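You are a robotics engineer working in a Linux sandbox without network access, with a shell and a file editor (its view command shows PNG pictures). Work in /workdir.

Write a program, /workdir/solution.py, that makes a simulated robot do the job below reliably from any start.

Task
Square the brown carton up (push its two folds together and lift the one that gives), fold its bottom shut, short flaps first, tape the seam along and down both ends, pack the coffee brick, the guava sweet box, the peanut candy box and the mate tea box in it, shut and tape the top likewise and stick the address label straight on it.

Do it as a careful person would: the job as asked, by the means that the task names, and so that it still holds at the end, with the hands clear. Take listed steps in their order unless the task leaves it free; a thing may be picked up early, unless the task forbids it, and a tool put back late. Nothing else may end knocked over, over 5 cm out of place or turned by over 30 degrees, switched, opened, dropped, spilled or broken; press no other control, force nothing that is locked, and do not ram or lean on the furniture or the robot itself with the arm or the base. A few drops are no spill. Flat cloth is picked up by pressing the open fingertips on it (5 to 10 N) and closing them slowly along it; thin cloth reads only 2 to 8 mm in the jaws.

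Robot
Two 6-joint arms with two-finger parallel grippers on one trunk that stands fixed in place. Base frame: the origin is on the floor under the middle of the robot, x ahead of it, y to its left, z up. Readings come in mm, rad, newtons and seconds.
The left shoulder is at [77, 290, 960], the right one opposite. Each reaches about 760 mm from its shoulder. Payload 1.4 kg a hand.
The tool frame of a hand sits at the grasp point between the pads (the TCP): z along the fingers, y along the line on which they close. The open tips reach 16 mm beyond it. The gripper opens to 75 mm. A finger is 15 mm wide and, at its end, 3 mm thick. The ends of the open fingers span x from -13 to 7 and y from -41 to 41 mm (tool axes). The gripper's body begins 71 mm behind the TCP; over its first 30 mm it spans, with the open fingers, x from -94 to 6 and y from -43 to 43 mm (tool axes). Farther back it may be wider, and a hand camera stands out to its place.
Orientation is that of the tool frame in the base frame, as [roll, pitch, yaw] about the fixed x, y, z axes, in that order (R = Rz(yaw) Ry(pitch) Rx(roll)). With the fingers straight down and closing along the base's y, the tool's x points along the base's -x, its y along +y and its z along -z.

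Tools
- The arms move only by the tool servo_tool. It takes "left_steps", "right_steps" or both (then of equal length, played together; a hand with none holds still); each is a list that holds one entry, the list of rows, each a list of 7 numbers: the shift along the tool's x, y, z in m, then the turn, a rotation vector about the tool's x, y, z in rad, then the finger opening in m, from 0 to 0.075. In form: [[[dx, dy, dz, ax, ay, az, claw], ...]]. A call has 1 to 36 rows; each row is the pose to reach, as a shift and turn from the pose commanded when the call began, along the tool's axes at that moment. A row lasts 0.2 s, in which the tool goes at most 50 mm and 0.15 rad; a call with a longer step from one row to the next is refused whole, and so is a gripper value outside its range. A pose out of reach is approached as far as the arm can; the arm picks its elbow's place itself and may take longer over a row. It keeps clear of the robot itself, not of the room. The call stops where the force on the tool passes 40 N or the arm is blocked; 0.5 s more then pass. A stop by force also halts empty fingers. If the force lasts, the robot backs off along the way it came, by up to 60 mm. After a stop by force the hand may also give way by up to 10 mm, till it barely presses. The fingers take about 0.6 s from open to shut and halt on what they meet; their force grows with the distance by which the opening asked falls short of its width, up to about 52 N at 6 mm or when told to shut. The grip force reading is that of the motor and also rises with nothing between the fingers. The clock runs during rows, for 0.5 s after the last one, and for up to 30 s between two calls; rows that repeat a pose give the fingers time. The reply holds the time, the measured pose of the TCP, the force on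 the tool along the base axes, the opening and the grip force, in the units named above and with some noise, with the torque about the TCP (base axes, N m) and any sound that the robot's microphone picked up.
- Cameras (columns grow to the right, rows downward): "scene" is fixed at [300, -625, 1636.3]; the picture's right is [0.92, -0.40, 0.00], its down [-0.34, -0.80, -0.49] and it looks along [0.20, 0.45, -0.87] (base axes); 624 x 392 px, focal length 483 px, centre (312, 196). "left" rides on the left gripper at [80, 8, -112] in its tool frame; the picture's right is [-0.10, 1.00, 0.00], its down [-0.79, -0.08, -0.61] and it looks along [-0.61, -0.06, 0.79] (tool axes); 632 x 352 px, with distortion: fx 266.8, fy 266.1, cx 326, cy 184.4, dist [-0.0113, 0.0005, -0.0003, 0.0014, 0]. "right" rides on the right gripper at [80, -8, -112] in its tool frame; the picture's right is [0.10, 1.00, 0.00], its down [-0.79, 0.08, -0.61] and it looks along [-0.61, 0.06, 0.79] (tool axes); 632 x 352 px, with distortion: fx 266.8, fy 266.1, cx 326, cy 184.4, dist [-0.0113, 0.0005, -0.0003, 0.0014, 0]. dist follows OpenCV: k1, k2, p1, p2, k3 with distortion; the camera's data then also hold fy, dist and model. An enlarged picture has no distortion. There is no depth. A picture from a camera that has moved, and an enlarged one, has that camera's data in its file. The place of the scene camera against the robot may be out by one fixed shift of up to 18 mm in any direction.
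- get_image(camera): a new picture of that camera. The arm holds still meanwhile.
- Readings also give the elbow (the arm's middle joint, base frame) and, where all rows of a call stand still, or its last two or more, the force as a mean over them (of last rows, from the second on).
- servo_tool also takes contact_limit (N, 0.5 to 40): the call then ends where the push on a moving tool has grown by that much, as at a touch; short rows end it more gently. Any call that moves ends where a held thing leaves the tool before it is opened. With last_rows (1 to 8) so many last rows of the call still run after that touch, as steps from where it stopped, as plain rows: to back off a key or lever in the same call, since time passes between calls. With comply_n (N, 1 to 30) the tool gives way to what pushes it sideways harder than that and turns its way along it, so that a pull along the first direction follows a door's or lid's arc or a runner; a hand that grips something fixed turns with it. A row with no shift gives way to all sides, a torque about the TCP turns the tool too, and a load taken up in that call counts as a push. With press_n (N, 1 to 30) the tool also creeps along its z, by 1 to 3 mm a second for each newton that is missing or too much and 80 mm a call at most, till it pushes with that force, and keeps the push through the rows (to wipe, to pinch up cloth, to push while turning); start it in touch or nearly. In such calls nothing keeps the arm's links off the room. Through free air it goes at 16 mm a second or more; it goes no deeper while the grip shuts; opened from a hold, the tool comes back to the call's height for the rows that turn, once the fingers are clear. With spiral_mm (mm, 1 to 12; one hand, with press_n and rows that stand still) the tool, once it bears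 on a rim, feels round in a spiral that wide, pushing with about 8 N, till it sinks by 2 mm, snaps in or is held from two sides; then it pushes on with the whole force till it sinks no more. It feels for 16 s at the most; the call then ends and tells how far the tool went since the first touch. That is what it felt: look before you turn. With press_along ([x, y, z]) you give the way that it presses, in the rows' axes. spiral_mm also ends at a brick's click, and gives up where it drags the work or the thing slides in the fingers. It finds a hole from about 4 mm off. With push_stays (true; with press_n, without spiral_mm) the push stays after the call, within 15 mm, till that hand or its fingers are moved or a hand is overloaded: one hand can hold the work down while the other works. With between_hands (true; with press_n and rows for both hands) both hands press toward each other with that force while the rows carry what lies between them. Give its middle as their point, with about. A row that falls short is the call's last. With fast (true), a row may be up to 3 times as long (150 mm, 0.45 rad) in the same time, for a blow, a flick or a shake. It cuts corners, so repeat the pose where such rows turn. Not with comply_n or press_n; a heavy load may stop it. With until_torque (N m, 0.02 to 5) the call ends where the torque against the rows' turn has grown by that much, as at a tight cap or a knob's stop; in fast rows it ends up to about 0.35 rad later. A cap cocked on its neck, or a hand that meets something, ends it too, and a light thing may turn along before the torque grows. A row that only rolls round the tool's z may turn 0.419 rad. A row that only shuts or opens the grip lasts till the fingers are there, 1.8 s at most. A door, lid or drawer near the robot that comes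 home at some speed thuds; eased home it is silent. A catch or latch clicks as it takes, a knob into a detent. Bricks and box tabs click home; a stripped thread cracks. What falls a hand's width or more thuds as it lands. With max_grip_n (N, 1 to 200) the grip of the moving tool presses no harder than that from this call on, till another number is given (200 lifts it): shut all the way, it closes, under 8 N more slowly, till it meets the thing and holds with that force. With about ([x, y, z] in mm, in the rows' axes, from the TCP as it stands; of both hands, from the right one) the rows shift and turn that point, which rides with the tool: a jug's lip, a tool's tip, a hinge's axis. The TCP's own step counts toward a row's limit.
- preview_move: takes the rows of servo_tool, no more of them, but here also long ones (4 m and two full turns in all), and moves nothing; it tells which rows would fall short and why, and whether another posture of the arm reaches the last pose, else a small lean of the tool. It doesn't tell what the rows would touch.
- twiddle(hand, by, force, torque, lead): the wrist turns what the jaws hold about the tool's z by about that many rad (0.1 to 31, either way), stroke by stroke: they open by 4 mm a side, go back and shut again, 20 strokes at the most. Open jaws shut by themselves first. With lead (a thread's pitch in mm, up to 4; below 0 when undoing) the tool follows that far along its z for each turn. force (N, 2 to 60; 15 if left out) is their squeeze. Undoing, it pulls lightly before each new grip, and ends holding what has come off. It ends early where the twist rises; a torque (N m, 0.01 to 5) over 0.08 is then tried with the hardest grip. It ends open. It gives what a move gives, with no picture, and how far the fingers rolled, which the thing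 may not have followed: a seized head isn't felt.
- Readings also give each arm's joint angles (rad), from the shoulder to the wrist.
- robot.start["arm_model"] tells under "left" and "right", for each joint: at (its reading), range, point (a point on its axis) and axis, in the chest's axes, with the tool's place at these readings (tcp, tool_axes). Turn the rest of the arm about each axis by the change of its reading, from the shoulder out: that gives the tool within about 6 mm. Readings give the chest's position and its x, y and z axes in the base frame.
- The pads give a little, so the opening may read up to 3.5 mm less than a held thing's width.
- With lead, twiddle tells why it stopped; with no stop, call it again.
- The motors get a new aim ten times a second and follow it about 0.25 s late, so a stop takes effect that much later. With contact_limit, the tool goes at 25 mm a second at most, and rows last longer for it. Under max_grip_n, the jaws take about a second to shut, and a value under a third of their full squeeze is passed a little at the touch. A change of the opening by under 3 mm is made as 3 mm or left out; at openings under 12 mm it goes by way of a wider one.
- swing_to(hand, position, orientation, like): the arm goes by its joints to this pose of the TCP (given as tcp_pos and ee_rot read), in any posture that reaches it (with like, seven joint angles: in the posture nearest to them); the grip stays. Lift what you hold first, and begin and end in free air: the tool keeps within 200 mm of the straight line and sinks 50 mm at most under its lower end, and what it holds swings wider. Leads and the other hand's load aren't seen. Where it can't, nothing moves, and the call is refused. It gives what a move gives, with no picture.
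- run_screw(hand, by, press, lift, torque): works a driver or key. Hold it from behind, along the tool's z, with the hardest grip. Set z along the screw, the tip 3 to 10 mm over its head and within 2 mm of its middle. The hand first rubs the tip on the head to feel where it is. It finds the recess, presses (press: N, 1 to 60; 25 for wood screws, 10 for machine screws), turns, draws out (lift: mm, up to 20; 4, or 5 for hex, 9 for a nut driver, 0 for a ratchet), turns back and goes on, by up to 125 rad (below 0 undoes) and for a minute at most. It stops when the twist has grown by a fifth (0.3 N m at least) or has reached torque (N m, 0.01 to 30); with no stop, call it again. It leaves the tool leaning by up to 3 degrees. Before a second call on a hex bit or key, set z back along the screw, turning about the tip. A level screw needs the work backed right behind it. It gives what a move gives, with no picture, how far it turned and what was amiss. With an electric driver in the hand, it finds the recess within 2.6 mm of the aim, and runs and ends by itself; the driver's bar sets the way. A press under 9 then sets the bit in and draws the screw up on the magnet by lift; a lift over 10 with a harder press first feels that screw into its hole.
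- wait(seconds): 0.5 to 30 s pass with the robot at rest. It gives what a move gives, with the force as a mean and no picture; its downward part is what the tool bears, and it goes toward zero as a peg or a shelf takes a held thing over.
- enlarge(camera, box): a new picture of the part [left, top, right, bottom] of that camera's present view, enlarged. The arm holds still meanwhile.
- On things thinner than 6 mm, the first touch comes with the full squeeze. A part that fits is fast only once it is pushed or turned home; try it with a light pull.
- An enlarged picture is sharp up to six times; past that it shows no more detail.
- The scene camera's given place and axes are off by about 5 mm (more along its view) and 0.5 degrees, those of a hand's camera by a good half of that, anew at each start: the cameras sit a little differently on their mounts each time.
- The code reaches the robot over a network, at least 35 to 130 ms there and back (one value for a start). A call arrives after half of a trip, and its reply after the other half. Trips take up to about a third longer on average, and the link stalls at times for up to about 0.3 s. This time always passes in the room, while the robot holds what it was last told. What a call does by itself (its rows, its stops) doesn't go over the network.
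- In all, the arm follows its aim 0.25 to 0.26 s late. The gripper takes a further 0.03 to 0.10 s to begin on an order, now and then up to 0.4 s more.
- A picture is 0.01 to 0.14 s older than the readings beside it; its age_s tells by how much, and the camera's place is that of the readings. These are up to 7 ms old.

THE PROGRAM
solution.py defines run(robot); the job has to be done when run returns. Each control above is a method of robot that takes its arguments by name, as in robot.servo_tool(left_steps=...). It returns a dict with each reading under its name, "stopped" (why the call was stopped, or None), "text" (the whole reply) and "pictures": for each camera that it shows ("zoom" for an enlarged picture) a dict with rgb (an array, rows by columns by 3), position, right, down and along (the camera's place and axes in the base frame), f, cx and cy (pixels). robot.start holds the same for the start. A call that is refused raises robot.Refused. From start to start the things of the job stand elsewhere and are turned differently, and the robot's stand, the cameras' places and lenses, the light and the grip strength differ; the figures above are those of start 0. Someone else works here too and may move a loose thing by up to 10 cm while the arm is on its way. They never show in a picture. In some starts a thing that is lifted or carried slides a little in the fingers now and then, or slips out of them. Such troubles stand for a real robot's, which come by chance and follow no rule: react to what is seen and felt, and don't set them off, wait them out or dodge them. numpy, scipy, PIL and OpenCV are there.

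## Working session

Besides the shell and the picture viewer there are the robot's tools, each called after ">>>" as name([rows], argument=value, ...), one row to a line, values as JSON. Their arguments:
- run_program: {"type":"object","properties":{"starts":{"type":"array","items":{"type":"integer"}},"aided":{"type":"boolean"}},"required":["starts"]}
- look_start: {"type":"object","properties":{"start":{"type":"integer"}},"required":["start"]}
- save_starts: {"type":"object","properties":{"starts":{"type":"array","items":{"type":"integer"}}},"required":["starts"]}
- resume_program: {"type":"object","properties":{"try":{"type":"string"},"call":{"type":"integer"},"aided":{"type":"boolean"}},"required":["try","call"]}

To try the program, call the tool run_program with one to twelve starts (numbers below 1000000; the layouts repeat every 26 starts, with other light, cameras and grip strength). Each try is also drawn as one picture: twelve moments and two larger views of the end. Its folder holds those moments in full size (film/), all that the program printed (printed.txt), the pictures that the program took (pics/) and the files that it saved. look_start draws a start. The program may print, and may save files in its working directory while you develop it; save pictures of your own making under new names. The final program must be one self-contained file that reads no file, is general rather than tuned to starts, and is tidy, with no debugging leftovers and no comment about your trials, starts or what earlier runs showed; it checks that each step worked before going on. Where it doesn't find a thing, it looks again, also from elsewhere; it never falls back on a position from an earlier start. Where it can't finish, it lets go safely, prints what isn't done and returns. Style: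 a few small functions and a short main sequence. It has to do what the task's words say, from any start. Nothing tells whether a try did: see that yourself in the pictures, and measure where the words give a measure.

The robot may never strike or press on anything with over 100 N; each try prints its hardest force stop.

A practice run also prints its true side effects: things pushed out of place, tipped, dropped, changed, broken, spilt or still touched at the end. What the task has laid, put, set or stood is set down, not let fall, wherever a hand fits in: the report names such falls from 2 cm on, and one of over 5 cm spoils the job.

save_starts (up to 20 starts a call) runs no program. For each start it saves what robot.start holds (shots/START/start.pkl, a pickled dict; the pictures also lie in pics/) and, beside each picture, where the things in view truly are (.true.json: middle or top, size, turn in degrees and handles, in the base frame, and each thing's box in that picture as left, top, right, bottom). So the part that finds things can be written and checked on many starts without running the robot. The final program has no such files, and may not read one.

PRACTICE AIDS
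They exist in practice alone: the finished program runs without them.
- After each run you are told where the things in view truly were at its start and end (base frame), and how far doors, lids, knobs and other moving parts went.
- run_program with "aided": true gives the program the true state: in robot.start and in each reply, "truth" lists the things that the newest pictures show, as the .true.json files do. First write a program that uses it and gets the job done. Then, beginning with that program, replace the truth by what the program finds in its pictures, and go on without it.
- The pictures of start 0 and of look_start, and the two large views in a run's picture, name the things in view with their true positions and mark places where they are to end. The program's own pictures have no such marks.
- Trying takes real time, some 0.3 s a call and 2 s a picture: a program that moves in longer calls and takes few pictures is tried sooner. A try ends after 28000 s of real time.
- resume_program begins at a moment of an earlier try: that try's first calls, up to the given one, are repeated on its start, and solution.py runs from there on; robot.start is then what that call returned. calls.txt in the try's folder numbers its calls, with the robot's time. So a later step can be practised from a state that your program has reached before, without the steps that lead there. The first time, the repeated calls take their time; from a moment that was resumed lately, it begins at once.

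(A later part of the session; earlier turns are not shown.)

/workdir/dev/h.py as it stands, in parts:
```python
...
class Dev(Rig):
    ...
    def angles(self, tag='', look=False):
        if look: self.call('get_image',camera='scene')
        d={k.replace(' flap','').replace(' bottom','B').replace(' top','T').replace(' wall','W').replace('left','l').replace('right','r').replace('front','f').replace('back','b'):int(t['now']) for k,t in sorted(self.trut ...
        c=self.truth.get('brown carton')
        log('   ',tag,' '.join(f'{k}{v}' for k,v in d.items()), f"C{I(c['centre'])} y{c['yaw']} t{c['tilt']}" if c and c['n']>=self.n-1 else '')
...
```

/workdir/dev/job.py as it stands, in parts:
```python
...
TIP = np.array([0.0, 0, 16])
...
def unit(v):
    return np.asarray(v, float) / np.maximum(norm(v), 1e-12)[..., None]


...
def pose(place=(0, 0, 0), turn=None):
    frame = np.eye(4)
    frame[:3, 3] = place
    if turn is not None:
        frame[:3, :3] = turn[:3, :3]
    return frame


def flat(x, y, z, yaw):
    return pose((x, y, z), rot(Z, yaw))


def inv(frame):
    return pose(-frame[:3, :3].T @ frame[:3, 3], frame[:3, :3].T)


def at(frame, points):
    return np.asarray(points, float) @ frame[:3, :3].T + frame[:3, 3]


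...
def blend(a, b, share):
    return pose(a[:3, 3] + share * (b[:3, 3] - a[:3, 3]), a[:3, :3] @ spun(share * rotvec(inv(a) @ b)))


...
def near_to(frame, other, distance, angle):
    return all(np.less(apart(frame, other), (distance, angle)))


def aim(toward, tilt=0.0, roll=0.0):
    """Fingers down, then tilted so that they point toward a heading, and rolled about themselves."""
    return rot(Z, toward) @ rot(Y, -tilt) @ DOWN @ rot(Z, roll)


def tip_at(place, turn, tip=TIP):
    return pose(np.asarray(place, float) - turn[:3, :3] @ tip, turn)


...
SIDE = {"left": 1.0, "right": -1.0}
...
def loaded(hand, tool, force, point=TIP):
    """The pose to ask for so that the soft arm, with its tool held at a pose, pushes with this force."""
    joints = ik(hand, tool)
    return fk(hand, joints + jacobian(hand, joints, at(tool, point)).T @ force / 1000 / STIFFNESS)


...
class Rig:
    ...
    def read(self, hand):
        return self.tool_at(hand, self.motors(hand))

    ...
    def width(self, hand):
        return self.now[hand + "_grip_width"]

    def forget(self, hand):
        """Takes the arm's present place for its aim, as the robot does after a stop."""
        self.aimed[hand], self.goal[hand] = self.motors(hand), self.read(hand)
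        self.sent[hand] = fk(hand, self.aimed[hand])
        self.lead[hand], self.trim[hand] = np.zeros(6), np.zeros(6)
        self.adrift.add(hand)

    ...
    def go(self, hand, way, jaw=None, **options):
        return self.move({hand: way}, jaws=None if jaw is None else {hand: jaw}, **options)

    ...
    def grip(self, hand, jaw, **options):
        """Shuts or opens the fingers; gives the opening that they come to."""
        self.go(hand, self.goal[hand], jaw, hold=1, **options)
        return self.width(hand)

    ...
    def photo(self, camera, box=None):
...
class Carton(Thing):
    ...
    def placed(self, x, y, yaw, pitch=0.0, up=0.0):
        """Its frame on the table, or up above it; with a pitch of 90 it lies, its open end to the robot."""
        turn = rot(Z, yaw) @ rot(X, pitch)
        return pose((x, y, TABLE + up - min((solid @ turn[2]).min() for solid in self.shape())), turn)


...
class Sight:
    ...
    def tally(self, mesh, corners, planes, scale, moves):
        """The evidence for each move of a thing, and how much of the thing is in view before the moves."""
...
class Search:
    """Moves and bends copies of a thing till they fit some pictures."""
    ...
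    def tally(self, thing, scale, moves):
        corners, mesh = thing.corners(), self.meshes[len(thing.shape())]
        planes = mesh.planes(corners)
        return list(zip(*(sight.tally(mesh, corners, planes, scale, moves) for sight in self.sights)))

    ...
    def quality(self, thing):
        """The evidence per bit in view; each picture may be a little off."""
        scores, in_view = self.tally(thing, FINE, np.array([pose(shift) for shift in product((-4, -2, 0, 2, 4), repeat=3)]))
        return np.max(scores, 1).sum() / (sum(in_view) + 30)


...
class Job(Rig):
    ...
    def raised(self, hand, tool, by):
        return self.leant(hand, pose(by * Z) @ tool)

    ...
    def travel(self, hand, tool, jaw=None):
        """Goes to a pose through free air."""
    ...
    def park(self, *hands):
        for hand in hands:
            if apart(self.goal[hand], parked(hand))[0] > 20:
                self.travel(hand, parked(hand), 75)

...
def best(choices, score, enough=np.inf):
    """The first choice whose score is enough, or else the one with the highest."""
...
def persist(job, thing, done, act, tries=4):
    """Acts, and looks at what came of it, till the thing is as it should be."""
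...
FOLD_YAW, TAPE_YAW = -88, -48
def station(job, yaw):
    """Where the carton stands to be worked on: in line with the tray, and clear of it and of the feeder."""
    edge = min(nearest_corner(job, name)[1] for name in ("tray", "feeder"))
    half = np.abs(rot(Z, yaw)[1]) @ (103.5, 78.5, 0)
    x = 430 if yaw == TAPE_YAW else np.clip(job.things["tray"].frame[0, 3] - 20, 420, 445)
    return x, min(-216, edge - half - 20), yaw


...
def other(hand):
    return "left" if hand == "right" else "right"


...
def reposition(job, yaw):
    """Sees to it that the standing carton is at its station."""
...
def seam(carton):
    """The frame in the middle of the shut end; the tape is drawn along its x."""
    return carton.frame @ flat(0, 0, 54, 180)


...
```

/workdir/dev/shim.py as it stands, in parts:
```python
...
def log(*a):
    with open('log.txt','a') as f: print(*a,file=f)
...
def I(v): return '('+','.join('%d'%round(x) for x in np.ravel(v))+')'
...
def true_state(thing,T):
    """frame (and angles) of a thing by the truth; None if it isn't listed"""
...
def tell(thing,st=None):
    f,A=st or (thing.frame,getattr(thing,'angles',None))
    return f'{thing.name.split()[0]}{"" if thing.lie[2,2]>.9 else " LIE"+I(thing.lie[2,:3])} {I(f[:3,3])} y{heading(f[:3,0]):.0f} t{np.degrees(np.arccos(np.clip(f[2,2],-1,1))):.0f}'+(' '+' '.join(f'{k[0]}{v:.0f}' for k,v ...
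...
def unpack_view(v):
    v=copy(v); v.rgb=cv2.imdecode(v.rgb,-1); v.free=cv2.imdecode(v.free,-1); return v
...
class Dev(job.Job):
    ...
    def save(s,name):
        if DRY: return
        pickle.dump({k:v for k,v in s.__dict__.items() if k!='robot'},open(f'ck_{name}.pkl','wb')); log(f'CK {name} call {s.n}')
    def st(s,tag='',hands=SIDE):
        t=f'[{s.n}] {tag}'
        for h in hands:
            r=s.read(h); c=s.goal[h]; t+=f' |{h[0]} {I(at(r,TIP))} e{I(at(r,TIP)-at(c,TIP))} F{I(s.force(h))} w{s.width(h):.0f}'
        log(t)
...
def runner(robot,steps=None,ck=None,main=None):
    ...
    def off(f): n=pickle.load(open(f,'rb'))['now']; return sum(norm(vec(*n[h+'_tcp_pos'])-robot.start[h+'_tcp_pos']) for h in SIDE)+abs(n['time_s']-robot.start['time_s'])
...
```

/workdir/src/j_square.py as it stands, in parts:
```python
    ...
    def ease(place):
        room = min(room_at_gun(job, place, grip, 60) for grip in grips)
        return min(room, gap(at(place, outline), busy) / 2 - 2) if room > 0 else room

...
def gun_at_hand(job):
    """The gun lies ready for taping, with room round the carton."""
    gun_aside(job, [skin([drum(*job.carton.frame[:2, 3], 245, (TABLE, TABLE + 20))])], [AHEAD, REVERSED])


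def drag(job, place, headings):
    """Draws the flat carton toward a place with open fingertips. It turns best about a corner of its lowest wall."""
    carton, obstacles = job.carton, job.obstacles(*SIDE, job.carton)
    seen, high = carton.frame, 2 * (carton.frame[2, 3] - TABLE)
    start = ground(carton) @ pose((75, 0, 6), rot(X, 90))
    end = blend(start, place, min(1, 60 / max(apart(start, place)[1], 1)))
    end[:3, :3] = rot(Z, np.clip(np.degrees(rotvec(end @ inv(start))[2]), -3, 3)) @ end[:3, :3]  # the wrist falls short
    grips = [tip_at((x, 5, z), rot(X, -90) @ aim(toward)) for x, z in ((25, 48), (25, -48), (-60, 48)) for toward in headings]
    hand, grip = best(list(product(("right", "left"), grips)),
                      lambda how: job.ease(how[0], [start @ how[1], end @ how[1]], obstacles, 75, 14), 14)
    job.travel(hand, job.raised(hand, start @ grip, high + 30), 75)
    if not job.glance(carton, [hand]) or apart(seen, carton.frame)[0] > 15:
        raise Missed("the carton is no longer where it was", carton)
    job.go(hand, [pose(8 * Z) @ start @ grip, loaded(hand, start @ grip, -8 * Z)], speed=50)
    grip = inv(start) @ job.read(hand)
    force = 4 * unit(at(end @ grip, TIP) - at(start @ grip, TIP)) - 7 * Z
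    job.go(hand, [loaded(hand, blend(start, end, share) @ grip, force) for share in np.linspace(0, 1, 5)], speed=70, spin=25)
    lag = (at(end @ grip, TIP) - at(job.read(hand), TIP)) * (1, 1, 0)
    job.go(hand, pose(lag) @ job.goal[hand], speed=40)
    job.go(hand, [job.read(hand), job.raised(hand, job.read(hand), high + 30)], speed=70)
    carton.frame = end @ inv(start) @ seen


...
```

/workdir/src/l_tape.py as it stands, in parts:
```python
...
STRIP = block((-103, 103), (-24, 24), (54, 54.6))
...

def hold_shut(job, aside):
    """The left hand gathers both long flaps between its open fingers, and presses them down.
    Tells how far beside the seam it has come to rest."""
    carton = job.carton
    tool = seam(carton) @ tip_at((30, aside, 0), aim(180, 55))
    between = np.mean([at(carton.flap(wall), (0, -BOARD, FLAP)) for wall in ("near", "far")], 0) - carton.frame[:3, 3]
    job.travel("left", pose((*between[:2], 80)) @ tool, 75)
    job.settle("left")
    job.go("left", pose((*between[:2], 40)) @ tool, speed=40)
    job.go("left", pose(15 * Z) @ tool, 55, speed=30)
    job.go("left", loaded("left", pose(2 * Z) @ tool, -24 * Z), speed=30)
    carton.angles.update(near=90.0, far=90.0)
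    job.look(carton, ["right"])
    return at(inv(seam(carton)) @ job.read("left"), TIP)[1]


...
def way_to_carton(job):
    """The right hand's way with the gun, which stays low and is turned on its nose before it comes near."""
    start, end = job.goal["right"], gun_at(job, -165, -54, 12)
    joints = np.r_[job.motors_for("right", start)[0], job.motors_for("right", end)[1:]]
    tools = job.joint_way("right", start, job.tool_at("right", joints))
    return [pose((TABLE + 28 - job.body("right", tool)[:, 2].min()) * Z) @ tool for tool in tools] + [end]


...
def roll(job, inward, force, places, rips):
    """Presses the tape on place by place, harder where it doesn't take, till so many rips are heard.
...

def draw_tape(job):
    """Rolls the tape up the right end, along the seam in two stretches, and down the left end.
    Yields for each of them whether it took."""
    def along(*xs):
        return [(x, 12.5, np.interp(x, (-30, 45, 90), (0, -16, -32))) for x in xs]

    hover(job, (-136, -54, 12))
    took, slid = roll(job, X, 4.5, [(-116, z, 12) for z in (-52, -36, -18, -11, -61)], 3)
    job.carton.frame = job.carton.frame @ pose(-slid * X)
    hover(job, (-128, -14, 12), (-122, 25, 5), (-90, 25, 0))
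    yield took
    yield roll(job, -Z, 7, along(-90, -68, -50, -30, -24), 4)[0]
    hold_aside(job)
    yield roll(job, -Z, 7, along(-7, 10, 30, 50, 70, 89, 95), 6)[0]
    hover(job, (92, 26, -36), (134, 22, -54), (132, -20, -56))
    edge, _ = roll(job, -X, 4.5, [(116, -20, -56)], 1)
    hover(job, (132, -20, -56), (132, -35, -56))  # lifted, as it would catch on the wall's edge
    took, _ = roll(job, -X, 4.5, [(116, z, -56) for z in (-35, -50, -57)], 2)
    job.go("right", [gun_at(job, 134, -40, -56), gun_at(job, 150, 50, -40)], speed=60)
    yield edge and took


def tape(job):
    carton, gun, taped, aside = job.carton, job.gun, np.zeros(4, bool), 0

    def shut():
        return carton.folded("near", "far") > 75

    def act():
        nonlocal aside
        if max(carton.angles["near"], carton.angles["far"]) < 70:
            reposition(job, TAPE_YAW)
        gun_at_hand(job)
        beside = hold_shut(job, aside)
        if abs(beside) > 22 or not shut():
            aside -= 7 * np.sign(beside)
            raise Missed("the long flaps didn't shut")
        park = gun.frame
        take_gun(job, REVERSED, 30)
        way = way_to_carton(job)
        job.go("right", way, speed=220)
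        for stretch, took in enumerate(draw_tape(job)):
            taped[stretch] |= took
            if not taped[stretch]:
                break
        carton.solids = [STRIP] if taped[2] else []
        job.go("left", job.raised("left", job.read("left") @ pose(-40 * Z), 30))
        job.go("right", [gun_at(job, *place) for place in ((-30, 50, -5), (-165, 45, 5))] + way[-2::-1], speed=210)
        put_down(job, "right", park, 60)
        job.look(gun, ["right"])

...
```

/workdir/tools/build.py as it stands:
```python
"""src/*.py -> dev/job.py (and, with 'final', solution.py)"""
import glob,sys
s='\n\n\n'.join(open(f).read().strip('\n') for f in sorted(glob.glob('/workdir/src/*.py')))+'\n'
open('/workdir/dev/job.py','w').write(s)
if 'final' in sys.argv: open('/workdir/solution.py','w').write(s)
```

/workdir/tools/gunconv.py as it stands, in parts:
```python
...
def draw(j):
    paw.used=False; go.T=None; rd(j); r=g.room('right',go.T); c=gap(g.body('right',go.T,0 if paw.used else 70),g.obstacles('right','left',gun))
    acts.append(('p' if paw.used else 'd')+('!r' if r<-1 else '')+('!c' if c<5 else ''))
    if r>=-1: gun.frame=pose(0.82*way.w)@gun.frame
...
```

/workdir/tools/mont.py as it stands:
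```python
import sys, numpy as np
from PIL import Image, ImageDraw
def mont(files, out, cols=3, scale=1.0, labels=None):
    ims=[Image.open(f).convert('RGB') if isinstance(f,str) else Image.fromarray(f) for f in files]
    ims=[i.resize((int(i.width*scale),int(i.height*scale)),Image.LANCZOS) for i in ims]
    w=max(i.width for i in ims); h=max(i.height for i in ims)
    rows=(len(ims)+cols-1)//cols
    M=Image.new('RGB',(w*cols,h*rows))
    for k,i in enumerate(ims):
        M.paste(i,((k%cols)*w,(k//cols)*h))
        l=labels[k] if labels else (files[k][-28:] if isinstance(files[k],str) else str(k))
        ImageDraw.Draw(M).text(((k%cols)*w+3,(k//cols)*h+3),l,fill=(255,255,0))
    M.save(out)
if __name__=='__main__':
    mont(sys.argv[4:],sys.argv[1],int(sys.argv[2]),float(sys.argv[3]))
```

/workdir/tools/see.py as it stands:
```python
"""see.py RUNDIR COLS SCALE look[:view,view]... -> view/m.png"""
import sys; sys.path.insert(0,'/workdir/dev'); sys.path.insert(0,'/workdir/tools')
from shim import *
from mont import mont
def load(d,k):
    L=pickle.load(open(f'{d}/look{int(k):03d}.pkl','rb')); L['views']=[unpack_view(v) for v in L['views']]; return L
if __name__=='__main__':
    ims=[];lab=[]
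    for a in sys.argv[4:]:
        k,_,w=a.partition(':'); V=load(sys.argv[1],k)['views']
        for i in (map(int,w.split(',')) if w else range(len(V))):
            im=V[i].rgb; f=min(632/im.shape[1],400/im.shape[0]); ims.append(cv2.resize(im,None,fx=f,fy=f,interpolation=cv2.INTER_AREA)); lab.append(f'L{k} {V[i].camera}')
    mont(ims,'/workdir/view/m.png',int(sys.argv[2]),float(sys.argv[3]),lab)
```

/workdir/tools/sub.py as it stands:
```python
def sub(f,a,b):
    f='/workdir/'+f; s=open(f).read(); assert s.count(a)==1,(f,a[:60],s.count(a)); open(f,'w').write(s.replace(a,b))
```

```bash
cd /workdir && cat > tools/gunfit.py <<'EOF'
import sys,glob; sys.path.insert(0,'/workdir/tools')
from see import *
def true_roller(L):
    G_=L['truth']['red tape gun']; c=L['others'][0]; st=true_state(c,L['truth']); M=inv(st[0]@flat(0,0,54,180))
    c=at(M,G_['centre']); d=unit(c-at(M,G_['handles'][0])); y=unit(np.cross(Y,d)); x,y=[np.cos(.179)*d-np.sin(.179)*y,np.sin(.179)*d+np.cos(.179)*y]
    return c+141*x-50*y
def measure(gun,carton,views):
    line=seam(carton); search=Search(gun,views,[]); grip=pose(at(gun.frame,HANDLE)); twin=copy(gun)
    for scale,step in ((MEDIUM,4),(FINE,1.5)):
        steps=np.arange(-2,3)*step
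        moves=np.array([pose(line[:3,:3]@shift)@grip@pose(turn=rot(line[:3,0],swing))@inv(grip) for swing in np.arange(-5,6)*step/3 for shift in product(steps,repeat=3)])
        twin.frame=moves[sum(search.tally(twin,scale,moves)[0]).argmax()]@twin.frame
    return at(inv(line)@twin.frame,ROLLER),search.quality(twin),sum(search.tally(twin,FINE,STAY)[1]),twin
if __name__=='__main__':
  for f in sorted(sum([glob.glob('/workdir/runs/'+a+'/gun*.pkl') for a in sys.argv[1:]],[])):
    L=pickle.load(open(f,'rb')); V=[unpack_view(v) for v in L['views']]; gun=L['thing']; c=L['others'][0]
    if not V: continue
    t=time.time(); m,q,n,_=measure(gun,c,V); r=at(inv(seam(c))@gun.frame,ROLLER); fresh=L['truth']['red tape gun']['n']>=int(f[-8:-4])-2
    print(f[14:],'read',I(r),'seen',I(m),'true',I(true_roller(L)) if fresh else '-','q%d n%d %.1fs'%(100*q,n,time.time()-t))
EOF
python3 tools/gunfit.py 088_start29 088_start34 088_start42 2>&1 | tail -22;  python3 tools/gunfit.py 088_start40 2>&1 | head -8; python3 tools/gunfit.py 088_start48 2>&1 | head -10
```

```text
088_start29/gun0236.pkl read (-109,-1,-52) seen (-115,-4,-46) true (-116,-5,-48) q37 n118 0.3s
088_start29/gun0241.pkl read (-93,1,4) seen (-91,-9,5) true (-91,-2,11) q37 n301 0.3s
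088_start29/gun0249.pkl read (-11,0,5) seen (-7,-18,-1) true (-8,-8,11) q37 n184 0.3s
088_start29/gun0257.pkl read (107,1,-11) seen (118,-10,-18) true (116,-10,-9) q31 n303 0.3s
088_start29/gun0513.pkl read (-109,0,-52) seen (-112,-5,-55) true (-118,-4,-47) q35 n111 0.3s
088_start29/gun0518.pkl read (-91,5,3) seen (-90,-8,-4) true (-90,5,11) q35 n281 0.3s
088_start29/gun0526.pkl read (-9,4,5) seen (-5,-13,-5) true (-8,1,11) q38 n190 0.3s
088_start29/gun0534.pkl read (108,3,-13) seen (119,-8,-20) true (114,0,-8) q29 n317 0.3s
088_start34/gun0269.pkl read (-111,-3,-54) seen (-117,-6,-59) true (-115,-2,-55) q28 n191 0.4s
088_start34/gun0282.pkl read (-96,-1,9) seen (-97,-10,3) true (-91,2,12) q32 n222 0.3s
088_start34/gun0290.pkl read (-14,-2,10) seen (-14,-16,1) true (-11,1,11) q36 n257 0.3s
088_start34/gun0299.pkl read (111,0,-16) seen (111,-8,-21) true (118,1,-17) q35 n295 0.4s
088_start42/gun0279.pkl read (-110,-1,-52) seen (-116,-10,-57) true (-118,2,-49) q28 n186 0.3s
088_start42/gun0284.pkl read (-94,0,5) seen (-93,-11,4) true (-92,4,11) q35 n227 0.3s
088_start42/gun0292.pkl read (-15,-1,6) seen (-13,-12,2) true (-14,-2,11) q38 n316 0.3s
088_start42/gun0300.pkl read (106,0,-9) seen (116,-7,-15) true (116,1,-8) q38 n352 0.3s
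088_start42/gun0352.pkl read (-110,-4,-51) seen (-116,-18,-59) true (-118,-1,-47) q29 n208 0.3s
088_start42/gun0357.pkl read (-93,3,4) seen (-93,-6,5) true (-90,7,12) q33 n252 0.3s
088_start42/gun0365.pkl read (-12,3,5) seen (-12,-8,2) true (-11,1,11) q36 n310 0.3s
088_start42/gun0375.pkl read (109,3,-16) seen (117,-7,-20) true (117,-4,-15) q38 n363 0.3s
088_start40/gun0254.pkl read (-110,-2,-51) seen (-121,-2,-54) true (-116,-2,-46) q27 n270 0.4s
088_start40/gun0259.pkl read (-94,1,4) seen (-102,1,3) true (-93,4,12) q39 n252 0.3s
088_start40/gun0267.pkl read (-12,2,5) seen (-20,0,1) true (-12,-1,11) q38 n265 0.3s
088_start40/gun0277.pkl read (109,3,-17) seen (101,7,-28) true (116,-5,-16) q41 n236 0.3s
088_start40/gun0510.pkl read (-113,-3,-54) seen (-120,-7,-53) true (-116,3,-47) q25 n276 0.4s
088_start40/gun0515.pkl read (-93,6,2) seen (-103,4,-1) true (-92,14,11) q37 n260 0.4s
088_start40/gun0523.pkl read (-11,5,3) seen (-18,2,1) true (-10,9,11) q37 n253 0.4s
088_start40/gun0532.pkl read (107,3,-13) seen (99,9,-24) true (115,-5,-9) q38 n193 0.3s
088_start48/gun0337.pkl read (-108,2,-54) seen (-119,-3,-55) true (-117,-10,-47) q29 n274 0.3s
088_start48/gun0342.pkl read (-97,3,4) seen (-106,-2,-2) true (-94,-4,11) q41 n214 0.3s
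088_start48/gun0350.pkl read (-10,3,5) seen (-21,0,-2) true (-9,-10,12) q39 n291 0.3s
088_start48/gun0369.pkl read (106,4,-13) seen (103,1,-23) true (115,-13,-10) q31 n320 0.3s
088_start48/gun0417.pkl read (-107,1,-54) seen (-118,0,-53) true (-117,-1,-47) q34 n282 0.3s
088_start48/gun0422.pkl read (-94,3,3) seen (-105,7,-5) true (-91,6,12) q40 n229 0.2s
088_start48/gun0430.pkl read (-13,2,4) seen (-22,4,-1) true (-9,0,11) q39 n292 0.3s
088_start48/gun0440.pkl read (105,6,-16) seen (104,9,-27) true (117,-5,-14) q31 n324 0.3s
088_start48/gun0683.pkl read (-111,1,-54) seen (-121,-3,-49) true (-117,4,-43) q27 n263 0.3s
088_start48/gun0688.pkl read (-92,6,1) seen (-103,9,-3) true (-92,15,11) q38 n253 0.3s
```

```bash
cd /workdir && cat > /tmp/e.py <<'EOF'
import sys; sys.path.insert(0,'/workdir/tools')
from sub import sub
sub('src/j_square.py','''    job.go(hand, [pose(8 * Z) @ start @ grip, loaded(hand, start @ grip, -8 * Z)], speed=50)
    grip = inv(start) @ job.read(hand)
    force = 4 * unit(at(end @ grip, TIP) - at(start @ grip, TIP)) - 7 * Z
    job.go(hand, [loaded(hand, blend(start, end, share) @ grip, force) for share in np.linspace(0, 1, 5)], speed=70, spin=25)
    lag = (at(end @ grip, TIP) - at(job.read(hand), TIP)) * (1, 1, 0)
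    job.go(hand, pose(lag) @ job.goal[hand], speed=40)
    job.go(hand, [job.read(hand), job.raised(hand, job.read(hand), high + 30)], speed=70)
''','''    draw(job, hand, grip, start, end, high + 30)
''')
sub('src/j_square.py','''def drag(job, place, headings):''','''def draw(job, hand, grip, start, end, lift):
    """Presses the fingertips on the carton, draws it from one frame to another, and lifts them off."""
    job.go(hand, [pose(8 * Z) @ start @ grip, loaded(hand, start @ grip, -8 * Z)], speed=50)
    grip = inv(start) @ job.read(hand)
    force = 4 * unit(at(end @ grip, TIP) - at(start @ grip, TIP)) - 7 * Z
    job.go(hand, [loaded(hand, blend(start, end, share) @ grip, force) for share in np.linspace(0, 1, 5)], speed=70, spin=25)
    lag = (at(end @ grip, TIP) - at(job.read(hand), TIP)) * (1, 1, 0)
    job.go(hand, pose(lag) @ job.goal[hand], speed=40)
    job.go(hand, [job.read(hand), job.raised(hand, job.read(hand), lift)], speed=70)


def drag(job, place, headings):''')
sub('src/l_tape.py','''def hold_shut(job, aside):''','''def draw_back(job):
    """Sees to it that the partly taped carton is at its station. It is drawn by the rear of its top, so as not to tip."""
    carton, place = job.carton, job.carton.placed(*station(job, TAPE_YAW))

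    def act():
        start, obstacles = carton.frame, job.obstacles(*SIDE, carton)
        spot = 54 * Z - 32 * unit(at(inv(start), place[:3, 3]) * (1, 1, 0))
        grips = [tip_at(spot, aim(toward, tilt)) for tilt, toward in product((15, 35, 55), range(0, 360, 30))]
        grip, hand = best(product(grips, SIDE), lambda how: job.ease(how[1], [start @ how[0], place @ how[0]], obstacles, 75, 14), 14)
        job.park(other(hand))
        job.travel(hand, job.raised(hand, start @ grip, 35), 75)
        draw(job, hand, grip, start, place, 35)
        carton.frame = place

    persist(job, carton, lambda: near_to(carton.frame, place, 25, 12), act, 6)


def hold_shut(job, aside):''')
sub('src/l_tape.py','''def draw_tape(job):
    """Rolls the tape up the right end, along the seam in two stretches, and down the left end.
    Yields for each of them whether it took."""
    def along(*xs):
        return [(x, 12.5, np.interp(x, (-30, 45, 90), (0, -16, -32))) for x in xs]

''','''def roll_along(job, xs, rips):
    """Rolls a stretch of the seam. If the tape doesn't take, the gun is lifted off while the carton is still held."""
    took, _ = roll(job, -Z, 7, [(x, 12.5, np.interp(x, (-30, 45, 90), (0, -16, -32))) for x in xs], rips)
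    if not took:
        job.go("right", [job.read("right"), pose(35 * Z) @ job.read("right")], speed=60)
    return took


def draw_tape(job):
    """Rolls the tape up the right end, along the seam in two stretches, and down the left end.
    Yields for each of them whether it took."""
''')
sub('src/l_tape.py','yield roll(job, -Z, 7, along(-90, -68, -50, -30, -24), 4)[0]','yield roll_along(job, (-90, -68, -50, -30, -24), 4)')
sub('src/l_tape.py','yield roll(job, -Z, 7, along(-7, 10, 30, 50, 70, 89, 95), 6)[0]','yield roll_along(job, (-7, 10, 30, 50, 70, 89, 95), 6)')
sub('src/l_tape.py','''            reposition(job, TAPE_YAW)
        gun_at_hand(job)
''','''            reposition(job, TAPE_YAW)
        else:
            draw_back(job)
        gun_at_hand(job)
''')
EOF
python3 /tmp/e.py; python3 tools/build.py; cat > solution.py <<'EOF'
import sys; sys.path.insert(0,'/workdir/dev')
from shim import *
OPT.update(truth=False,gun=False)
def run(robot): runner(robot, range(0,1))
EOF
```

```text
(no output)
```

>>> run_program(starts=[185], aided=true)

```text
start 185: the program ran to its end; ended at 107 s after 67 calls; force stops 0; side effects: none; picture: runs/135_start185/film.png
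truly, at the start (base frame, mm): brown carton middle [510.0, -150.0, 742.0], turned -90.0 degrees; coffee brick middle [400.0, 189.0, 764.0], turned -79.0 degrees; brown carton inside top [465.0, -150.0, 818.0], turned -90.0 degrees; guava sweet box middle [417.0, 90.0, 761.0], turned -84.0 degrees; peanut candy box middle [485.0, 203.0, 763.0], turned -82.0 degrees; mate tea box middle [502.0, 105.0, 764.0], turned -78.0 degrees; address label middle [622.0, 100.0, 815.0], turned -90.0 degrees; brown carton left bottom flap middle [425.0, -125.0, 748.0], turned to 0.0 degrees (shut 90.0, open 0.0); brown carton front bottom flap middle [421.0, -150.0, 742.0], turned to 0.0 degrees (shut 90.0, open 0.0); brown carton left wall middle [510.0, -125.0, 748.0], turned to 2.0 degrees (shut 90.0, open 0.0); brown carton back bottom flap middle [421.0, -300.0, 751.0], turned to 0.0 degrees (shut 90.0, open 0.0); brown carton back wall middle [510.0, -300.0, 751.0], turned to 178.0 degrees (shut 90.0, open 0.0); brown carton left top flap middle [595.0, -125.0, 748.0], turned to 0.0 degrees (shut 90.0, open 0.0); brown carton front top flap middle [599.0, -150.0, 742.0], turned to 0.0 degrees (shut 90.0, open 0.0); pantry tray middle [451.0, 147.0, 746.0], turned -81.0 degrees; brown carton back top flap middle [599.0, -300.0, 751.0], turned to 0.0 degrees (shut 90.0, open 0.0)
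truly, at the end (base frame, mm): brown carton middle [510.0, -150.0, 742.0], turned -90.0 degrees; coffee brick middle [400.0, 189.0, 764.0], turned -79.0 degrees; brown carton inside top [465.0, -150.0, 818.0], turned -90.0 degrees; guava sweet box middle [417.0, 90.0, 761.0], turned -84.0 degrees; peanut candy box middle [485.0, 203.0, 763.0], turned -82.0 degrees; mate tea box middle [502.0, 105.0, 764.0], turned -78.0 degrees; address label middle [622.0, 100.0, 815.0], turned -90.0 degrees; brown carton right bottom flap middle [425.0, -325.0, 744.0], turned to -0.0 degrees (shut 90.0, open 0.0); brown carton back bottom flap middle [421.0, -300.0, 751.0], turned to 0.0 degrees (shut 90.0, open 0.0); red tape gun middle [539.0, -500.0, 769.0], turned 0.0 degrees; brown carton back wall middle [510.0, -300.0, 751.0], turned to 178.0 degrees (shut 90.0, open 0.0); brown carton front bottom flap middle [421.0, -150.0, 742.0], turned to 0.0 degrees (shut 90.0, open 0.0)
truly, parts that move: brown carton left bottom flap turns from 90 (shut) to 0 (open) degrees: 0 at the start, 0 to 0 on the way, 0 at the end; brown carton front bottom flap turns from 90 (shut) to 0 (open) degrees: 0 at the start, 0 to 0 on the way, 0 at the end; brown carton left wall turns from 90 (shut) to 0 (open) degrees: 2 at the start, 2 to 2 on the way, 2 at the end; brown carton back bottom flap turns from 90 (shut) to 0 (open) degrees: 0 at the start, 0 to 0 on the way, 0 at the end; brown carton back wall turns from 90 (shut) to 0 (open) degrees: 178 at the start, 178 to 178 on the way, 178 at the end; brown carton left top flap turns from 90 (shut) to 0 (open) degrees: 0 at the start, 0 to 0 on the way, 0 at the end; brown carton front top flap turns from 90 (shut) to 0 (open) degrees: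 0 at the start, 0 to 0 on the way, 0 at the end; brown carton back top flap turns from 90 (shut) to 0 (open) degrees: 0 at the start, 0 to 0 on the way, 0 at the end
```

```bash
cd /workdir && cat runs/135_start185/log.txt; cat > solution.py <<'EOF'
import sys; sys.path.insert(0,'/workdir/dev')
from shim import *
OPT.update(truth=False,gun=False)
def main(g):
    for h in SIDE: g.forget(h); g.jaw[h]=g.width(h)
    g.photo('scene'); g.photo('right'); g.photo('left')
    st=true_state(g.carton,g.truth); g.carton.frame=st[0]; g.carton.angles.update(st[1]); g.carton.seen=copy(g.carton)
    gun=g.gun; gun.frame=true_state(gun,g.truth)[0]; gun.seen=copy(gun)
    log(tell(gun),tell(g.carton),station(g,TAPE_YAW))
    draw_back(g); g.save('a')
def run(robot): runner(robot, ck='/workdir/runs/135_start185/ck_0.pkl', main=main)
EOF
```

```text
found car44 e(-1,6,0) tap30 e(0,12,0) lab54 e(-4,6,0) fee46 e(-4,6,0) mat33 e(-2,5,0) pea33 e(-3,5,0) gua38 e(-2,5,0) cof27/27/24 e(-2,5,0) tra39 e(-4,3,0) 19s
CK 0 call 67
real 136 s, sim 107 s, 67 calls
```

>>> resume_program(try="133_start185", call=301, aided=true)

```text
start 185: the program ran to its end; ended at 670 s after 18 calls; force stops 0; side effects: none; picture: runs/136_start185/film.png
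truly, at the start (base frame, mm): brown carton middle [510.0, -150.0, 742.0], turned -90.0 degrees; coffee brick middle [400.0, 189.0, 764.0], turned -79.0 degrees; brown carton inside top [465.0, -150.0, 818.0], turned -90.0 degrees; guava sweet box middle [417.0, 90.0, 761.0], turned -84.0 degrees; peanut candy box middle [485.0, 203.0, 763.0], turned -82.0 degrees; mate tea box middle [502.0, 105.0, 764.0], turned -78.0 degrees; address label middle [622.0, 100.0, 815.0], turned -90.0 degrees; brown carton left bottom flap middle [425.0, -125.0, 748.0], turned to 0.0 degrees (shut 90.0, open 0.0); brown carton front bottom flap middle [421.0, -150.0, 742.0], turned to 0.0 degrees (shut 90.0, open 0.0); brown carton left wall middle [510.0, -125.0, 748.0], turned to 2.0 degrees (shut 90.0, open 0.0); brown carton back bottom flap middle [421.0, -300.0, 751.0], turned to 0.0 degrees (shut 90.0, open 0.0); brown carton back wall middle [510.0, -300.0, 751.0], turned to 178.0 degrees (shut 90.0, open 0.0); brown carton left top flap middle [595.0, -125.0, 748.0], turned to 0.0 degrees (shut 90.0, open 0.0); brown carton front top flap middle [599.0, -150.0, 742.0], turned to 0.0 degrees (shut 90.0, open 0.0); pantry tray middle [451.0, 147.0, 746.0], turned -81.0 degrees; brown carton back top flap middle [599.0, -300.0, 751.0], turned to 0.0 degrees (shut 90.0, open 0.0)
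truly, at the end (base frame, mm): brown carton middle [377.0, -268.0, 866.0], turned -48.0 degrees; coffee brick middle [400.0, 189.0, 764.0], turned -79.0 degrees; brown carton inside top [435.0, -217.0, 911.0], turned -48.0 degrees; guava sweet box middle [417.0, 90.0, 761.0], turned -84.0 degrees; peanut candy box middle [485.0, 203.0, 763.0], turned -82.0 degrees; mate tea box middle [502.0, 105.0, 764.0], turned -78.0 degrees; address label middle [622.0, 100.0, 815.0], turned -90.0 degrees; brown carton left bottom flap middle [393.0, -171.0, 913.0], turned to 90.0 degrees (shut 90.0, open 0.0); brown carton left wall middle [368.0, -142.0, 866.0], turned to 89.0 degrees (shut 90.0, open 0.0); brown carton front bottom flap middle [406.0, -243.0, 917.0], turned to 90.2 degrees (shut 90.0, open 0.0); brown carton back bottom flap middle [465.0, -193.0, 917.0], turned to 90.3 degrees (shut 90.0, open 0.0); brown carton right bottom flap middle [478.0, -265.0, 913.0], turned to 90.0 degrees (shut 90.0, open 0.0); brown carton back wall middle [494.0, -168.0, 866.0], turned to 91.0 degrees (shut 90.0, open 0.0); brown carton right wall middle [503.0, -294.0, 866.0], turned to 89.0 degrees (shut 90.0, open 0.0); brown carton left top flap middle [368.0, -142.0, 782.0], turned to 0.5 degrees (shut 90.0, open 0.0); brown carton front top flap middle [377.0, -268.0, 778.0], turned to -0.8 degrees (shut 90.0, open 0.0)
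truly, parts that move: brown carton left bottom flap turns from 90 (shut) to 0 (open) degrees: 0 at the start, 0 to 90 on the way, 90 at the end; brown carton front bottom flap turns from 90 (shut) to 0 (open) degrees: 0 at the start, 0 to 90.3 on the way, 90.2 at the end; brown carton left wall turns from 90 (shut) to 0 (open) degrees: 2 at the start, 2 to 89 on the way, 89 at the end; brown carton back bottom flap turns from 90 (shut) to 0 (open) degrees: 0 at the start, 0 to 90.3 on the way, 90.3 at the end; brown carton back wall turns from 90 (shut) to 0 (open) degrees: 178 at the start, 91 to 178 on the way, 91 at the end; brown carton left top flap turns from 90 (shut) to 0 (open) degrees: 0 at the start, 0 to 0.5 on the way, 0.5 at the end; brown carton front top flap turns from 90 (shut) to 0 (open) degrees: 0 at the start, -1.1 to 1 on the way, -0.8 at the end; brown carton back top flap turns from 90 (shut) to 0 (open) degrees: 0 at the start, -4.7 to 0.5 on the way, 0.5 at the end
```

```bash
cd /workdir && cut -c1-200 runs/136_start185/log.txt; cut -c1-170 runs/136_start185/trace.txt
```

```text
tape (481,-579,740) y43 t0 carton (463,-283,866) y-50 t0 n90 r90 f90 l90 c89 (430, -216, -48)
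[85 t=670] L1 draw_back carton (437,-217,866) y-48 t0 n90 r86 f90 l86 c89 e(2,1,0) q35
CK a call 85
real 33 s, sim 670 s, 85 calls
72 t646 park:1111 |l (197,488,929) e(-3,-2,-1) F(1,1,0) w75   *carton (463,-283,866) y-50 t0 n90 r90 f90 l90 c89 *tape (481,-579,740) y43 t0
74 t651 <genexpr>:1101 |r (477,-309,1026) e(0,2,1) F(-2,0,-2) w75  
75 t652 draw_back:1778 |r (478,-313,956) e(1,-2,1) F(0,0,0) w75  
76 t654 draw:1416 |r (473,-311,916) e(1,0,3) F(-1,0,4) w75  
77 t656 draw:1419 |r (447,-246,916) e(15,-12,5) F(4,-4,12) w75   *carton (438,-220,866) y-48 t0 n90 r90 f90 l90 c89
78 t657 draw:1421 |r (444,-244,917) e(17,-12,5) F(4,-3,10) w75  
79 t659 draw:1422 |r (444,-247,951) e(0,-3,0) F(0,0,-1) w75  
80 t664 draw_back:1778 |l (390,-81,996) e(1,-2,1) F(-2,0,0) w75  
81 t665 <genexpr>:1101 |r (446,-245,1023) e(2,-1,1) F(-1,-1,0) w75  
82 t670 draw_back:1778 |r (363,-356,983) e(0,0,-1) F(0,-2,0) w75  
```

```bash
cd /workdir && cat > /tmp/e.py <<'EOF'
import sys; sys.path.insert(0,'/workdir/tools')
from sub import sub
sub('src/l_tape.py','carton, gun, taped, aside = job.carton, job.gun, np.zeros(4, bool), 0','carton, gun, taped, aside, passes = job.carton, job.gun, np.zeros(4, bool), 0, 0')
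sub('src/l_tape.py','nonlocal aside\n','nonlocal aside, passes\n')
sub('src/l_tape.py','''        way = way_to_carton(job)
''','''        carton.frame = carton.frame @ pose((0, -8, 8)[passes % 3] * Y)  # the last pass may have run beside the seam
        way = way_to_carton(job)
''')
sub('src/l_tape.py','''        carton.solids = [STRIP] if taped[2] else []
''','''        passes += 1
        carton.solids = [STRIP] if taped[2] else []
''')
EOF
python3 /tmp/e.py; python3 tools/build.py; tail -1 runs/136_start185/calls.txt; cat > solution.py <<'EOF'
import sys; sys.path.insert(0,'/workdir/dev')
from shim import *
OPT.update(truth=False,gun=False)
def main(g):
    ra=job.roll_along; N=[0]
    def along(j,xs,rips):
        N[0]+=1; job.DROOP=32.0 if N[0]==2 else -3.0
        r=ra(j,xs,rips); job.DROOP=-3.0; log('along',N,r); return r
    job.roll_along=along
    tape(g); g.save('3')
def run(robot): runner(robot, ck='/workdir/runs/136_start185/ck_a.pkl', main=main)
EOF
```

```text
319 670.0 s enlarge
```

>>> resume_program(try="136_start185", call=319, aided=true)

```text
start 185: the program ran to its end; ended at 930 s after 123 calls; force stops 0; side effects: none; picture: runs/137_start185/film.png
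truly, at the start (base frame, mm): brown carton middle [510.0, -150.0, 742.0], turned -90.0 degrees; coffee brick middle [400.0, 189.0, 764.0], turned -79.0 degrees; brown carton inside top [465.0, -150.0, 818.0], turned -90.0 degrees; guava sweet box middle [417.0, 90.0, 761.0], turned -84.0 degrees; peanut candy box middle [485.0, 203.0, 763.0], turned -82.0 degrees; mate tea box middle [502.0, 105.0, 764.0], turned -78.0 degrees; address label middle [622.0, 100.0, 815.0], turned -90.0 degrees; brown carton left bottom flap middle [425.0, -125.0, 748.0], turned to 0.0 degrees (shut 90.0, open 0.0); brown carton front bottom flap middle [421.0, -150.0, 742.0], turned to 0.0 degrees (shut 90.0, open 0.0); brown carton left wall middle [510.0, -125.0, 748.0], turned to 2.0 degrees (shut 90.0, open 0.0); brown carton back bottom flap middle [421.0, -300.0, 751.0], turned to 0.0 degrees (shut 90.0, open 0.0); brown carton back wall middle [510.0, -300.0, 751.0], turned to 178.0 degrees (shut 90.0, open 0.0); brown carton left top flap middle [595.0, -125.0, 748.0], turned to 0.0 degrees (shut 90.0, open 0.0); brown carton front top flap middle [599.0, -150.0, 742.0], turned to 0.0 degrees (shut 90.0, open 0.0); pantry tray middle [451.0, 147.0, 746.0], turned -81.0 degrees; brown carton back top flap middle [599.0, -300.0, 751.0], turned to 0.0 degrees (shut 90.0, open 0.0)
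truly, at the end (base frame, mm): brown carton middle [380.0, -250.0, 866.0], turned -46.0 degrees; coffee brick middle [400.0, 189.0, 764.0], turned -79.0 degrees; brown carton inside top [435.0, -196.0, 911.0], turned -46.0 degrees; guava sweet box middle [417.0, 90.0, 761.0], turned -84.0 degrees; peanut candy box middle [485.0, 203.0, 763.0], turned -82.0 degrees; mate tea box middle [502.0, 105.0, 764.0], turned -78.0 degrees; address label middle [622.0, 100.0, 815.0], turned -90.0 degrees; brown carton left bottom flap middle [391.0, -152.0, 913.0], turned to 90.0 degrees (shut 90.0, open 0.0); brown carton left wall middle [365.0, -124.0, 866.0], turned to 88.8 degrees (shut 90.0, open 0.0); brown carton back bottom flap middle [465.0, -171.0, 917.0], turned to 90.3 degrees (shut 90.0, open 0.0); brown carton front bottom flap middle [407.0, -223.0, 917.0], turned to 90.3 degrees (shut 90.0, open 0.0); brown carton back wall middle [492.0, -145.0, 866.0], turned to 91.2 degrees (shut 90.0, open 0.0); brown carton right bottom flap middle [481.0, -242.0, 913.0], turned to 90.0 degrees (shut 90.0, open 0.0); brown carton right wall middle [507.0, -270.0, 866.0], turned to 88.8 degrees (shut 90.0, open 0.0); brown carton left top flap middle [366.0, -124.0, 782.0], turned to 0.4 degrees (shut 90.0, open 0.0); brown carton front top flap middle [380.0, -250.0, 778.0], turned to -0.1 degrees (shut 90.0, open 0.0)
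truly, parts that move: brown carton left bottom flap turns from 90 (shut) to 0 (open) degrees: 0 at the start, 0 to 90 on the way, 90 at the end; brown carton front bottom flap turns from 90 (shut) to 0 (open) degrees: 0 at the start, 0 to 90.3 on the way, 90.3 at the end; brown carton left wall turns from 90 (shut) to 0 (open) degrees: 2 at the start, 2 to 89 on the way, 88.8 at the end; brown carton back bottom flap turns from 90 (shut) to 0 (open) degrees: 0 at the start, 0 to 90.3 on the way, 90.3 at the end; brown carton back wall turns from 90 (shut) to 0 (open) degrees: 178 at the start, 91 to 178 on the way, 91.2 at the end; brown carton left top flap turns from 90 (shut) to 0 (open) degrees: 0 at the start, 0 to 0.5 on the way, 0.4 at the end; brown carton front top flap turns from 90 (shut) to 0 (open) degrees: 0 at the start, -1.1 to 1 on the way, -0.1 at the end; brown carton back top flap turns from 90 (shut) to 0 (open) degrees: 0 at the start, -3.3 to 1.8 on the way, 1.8 at the end
```

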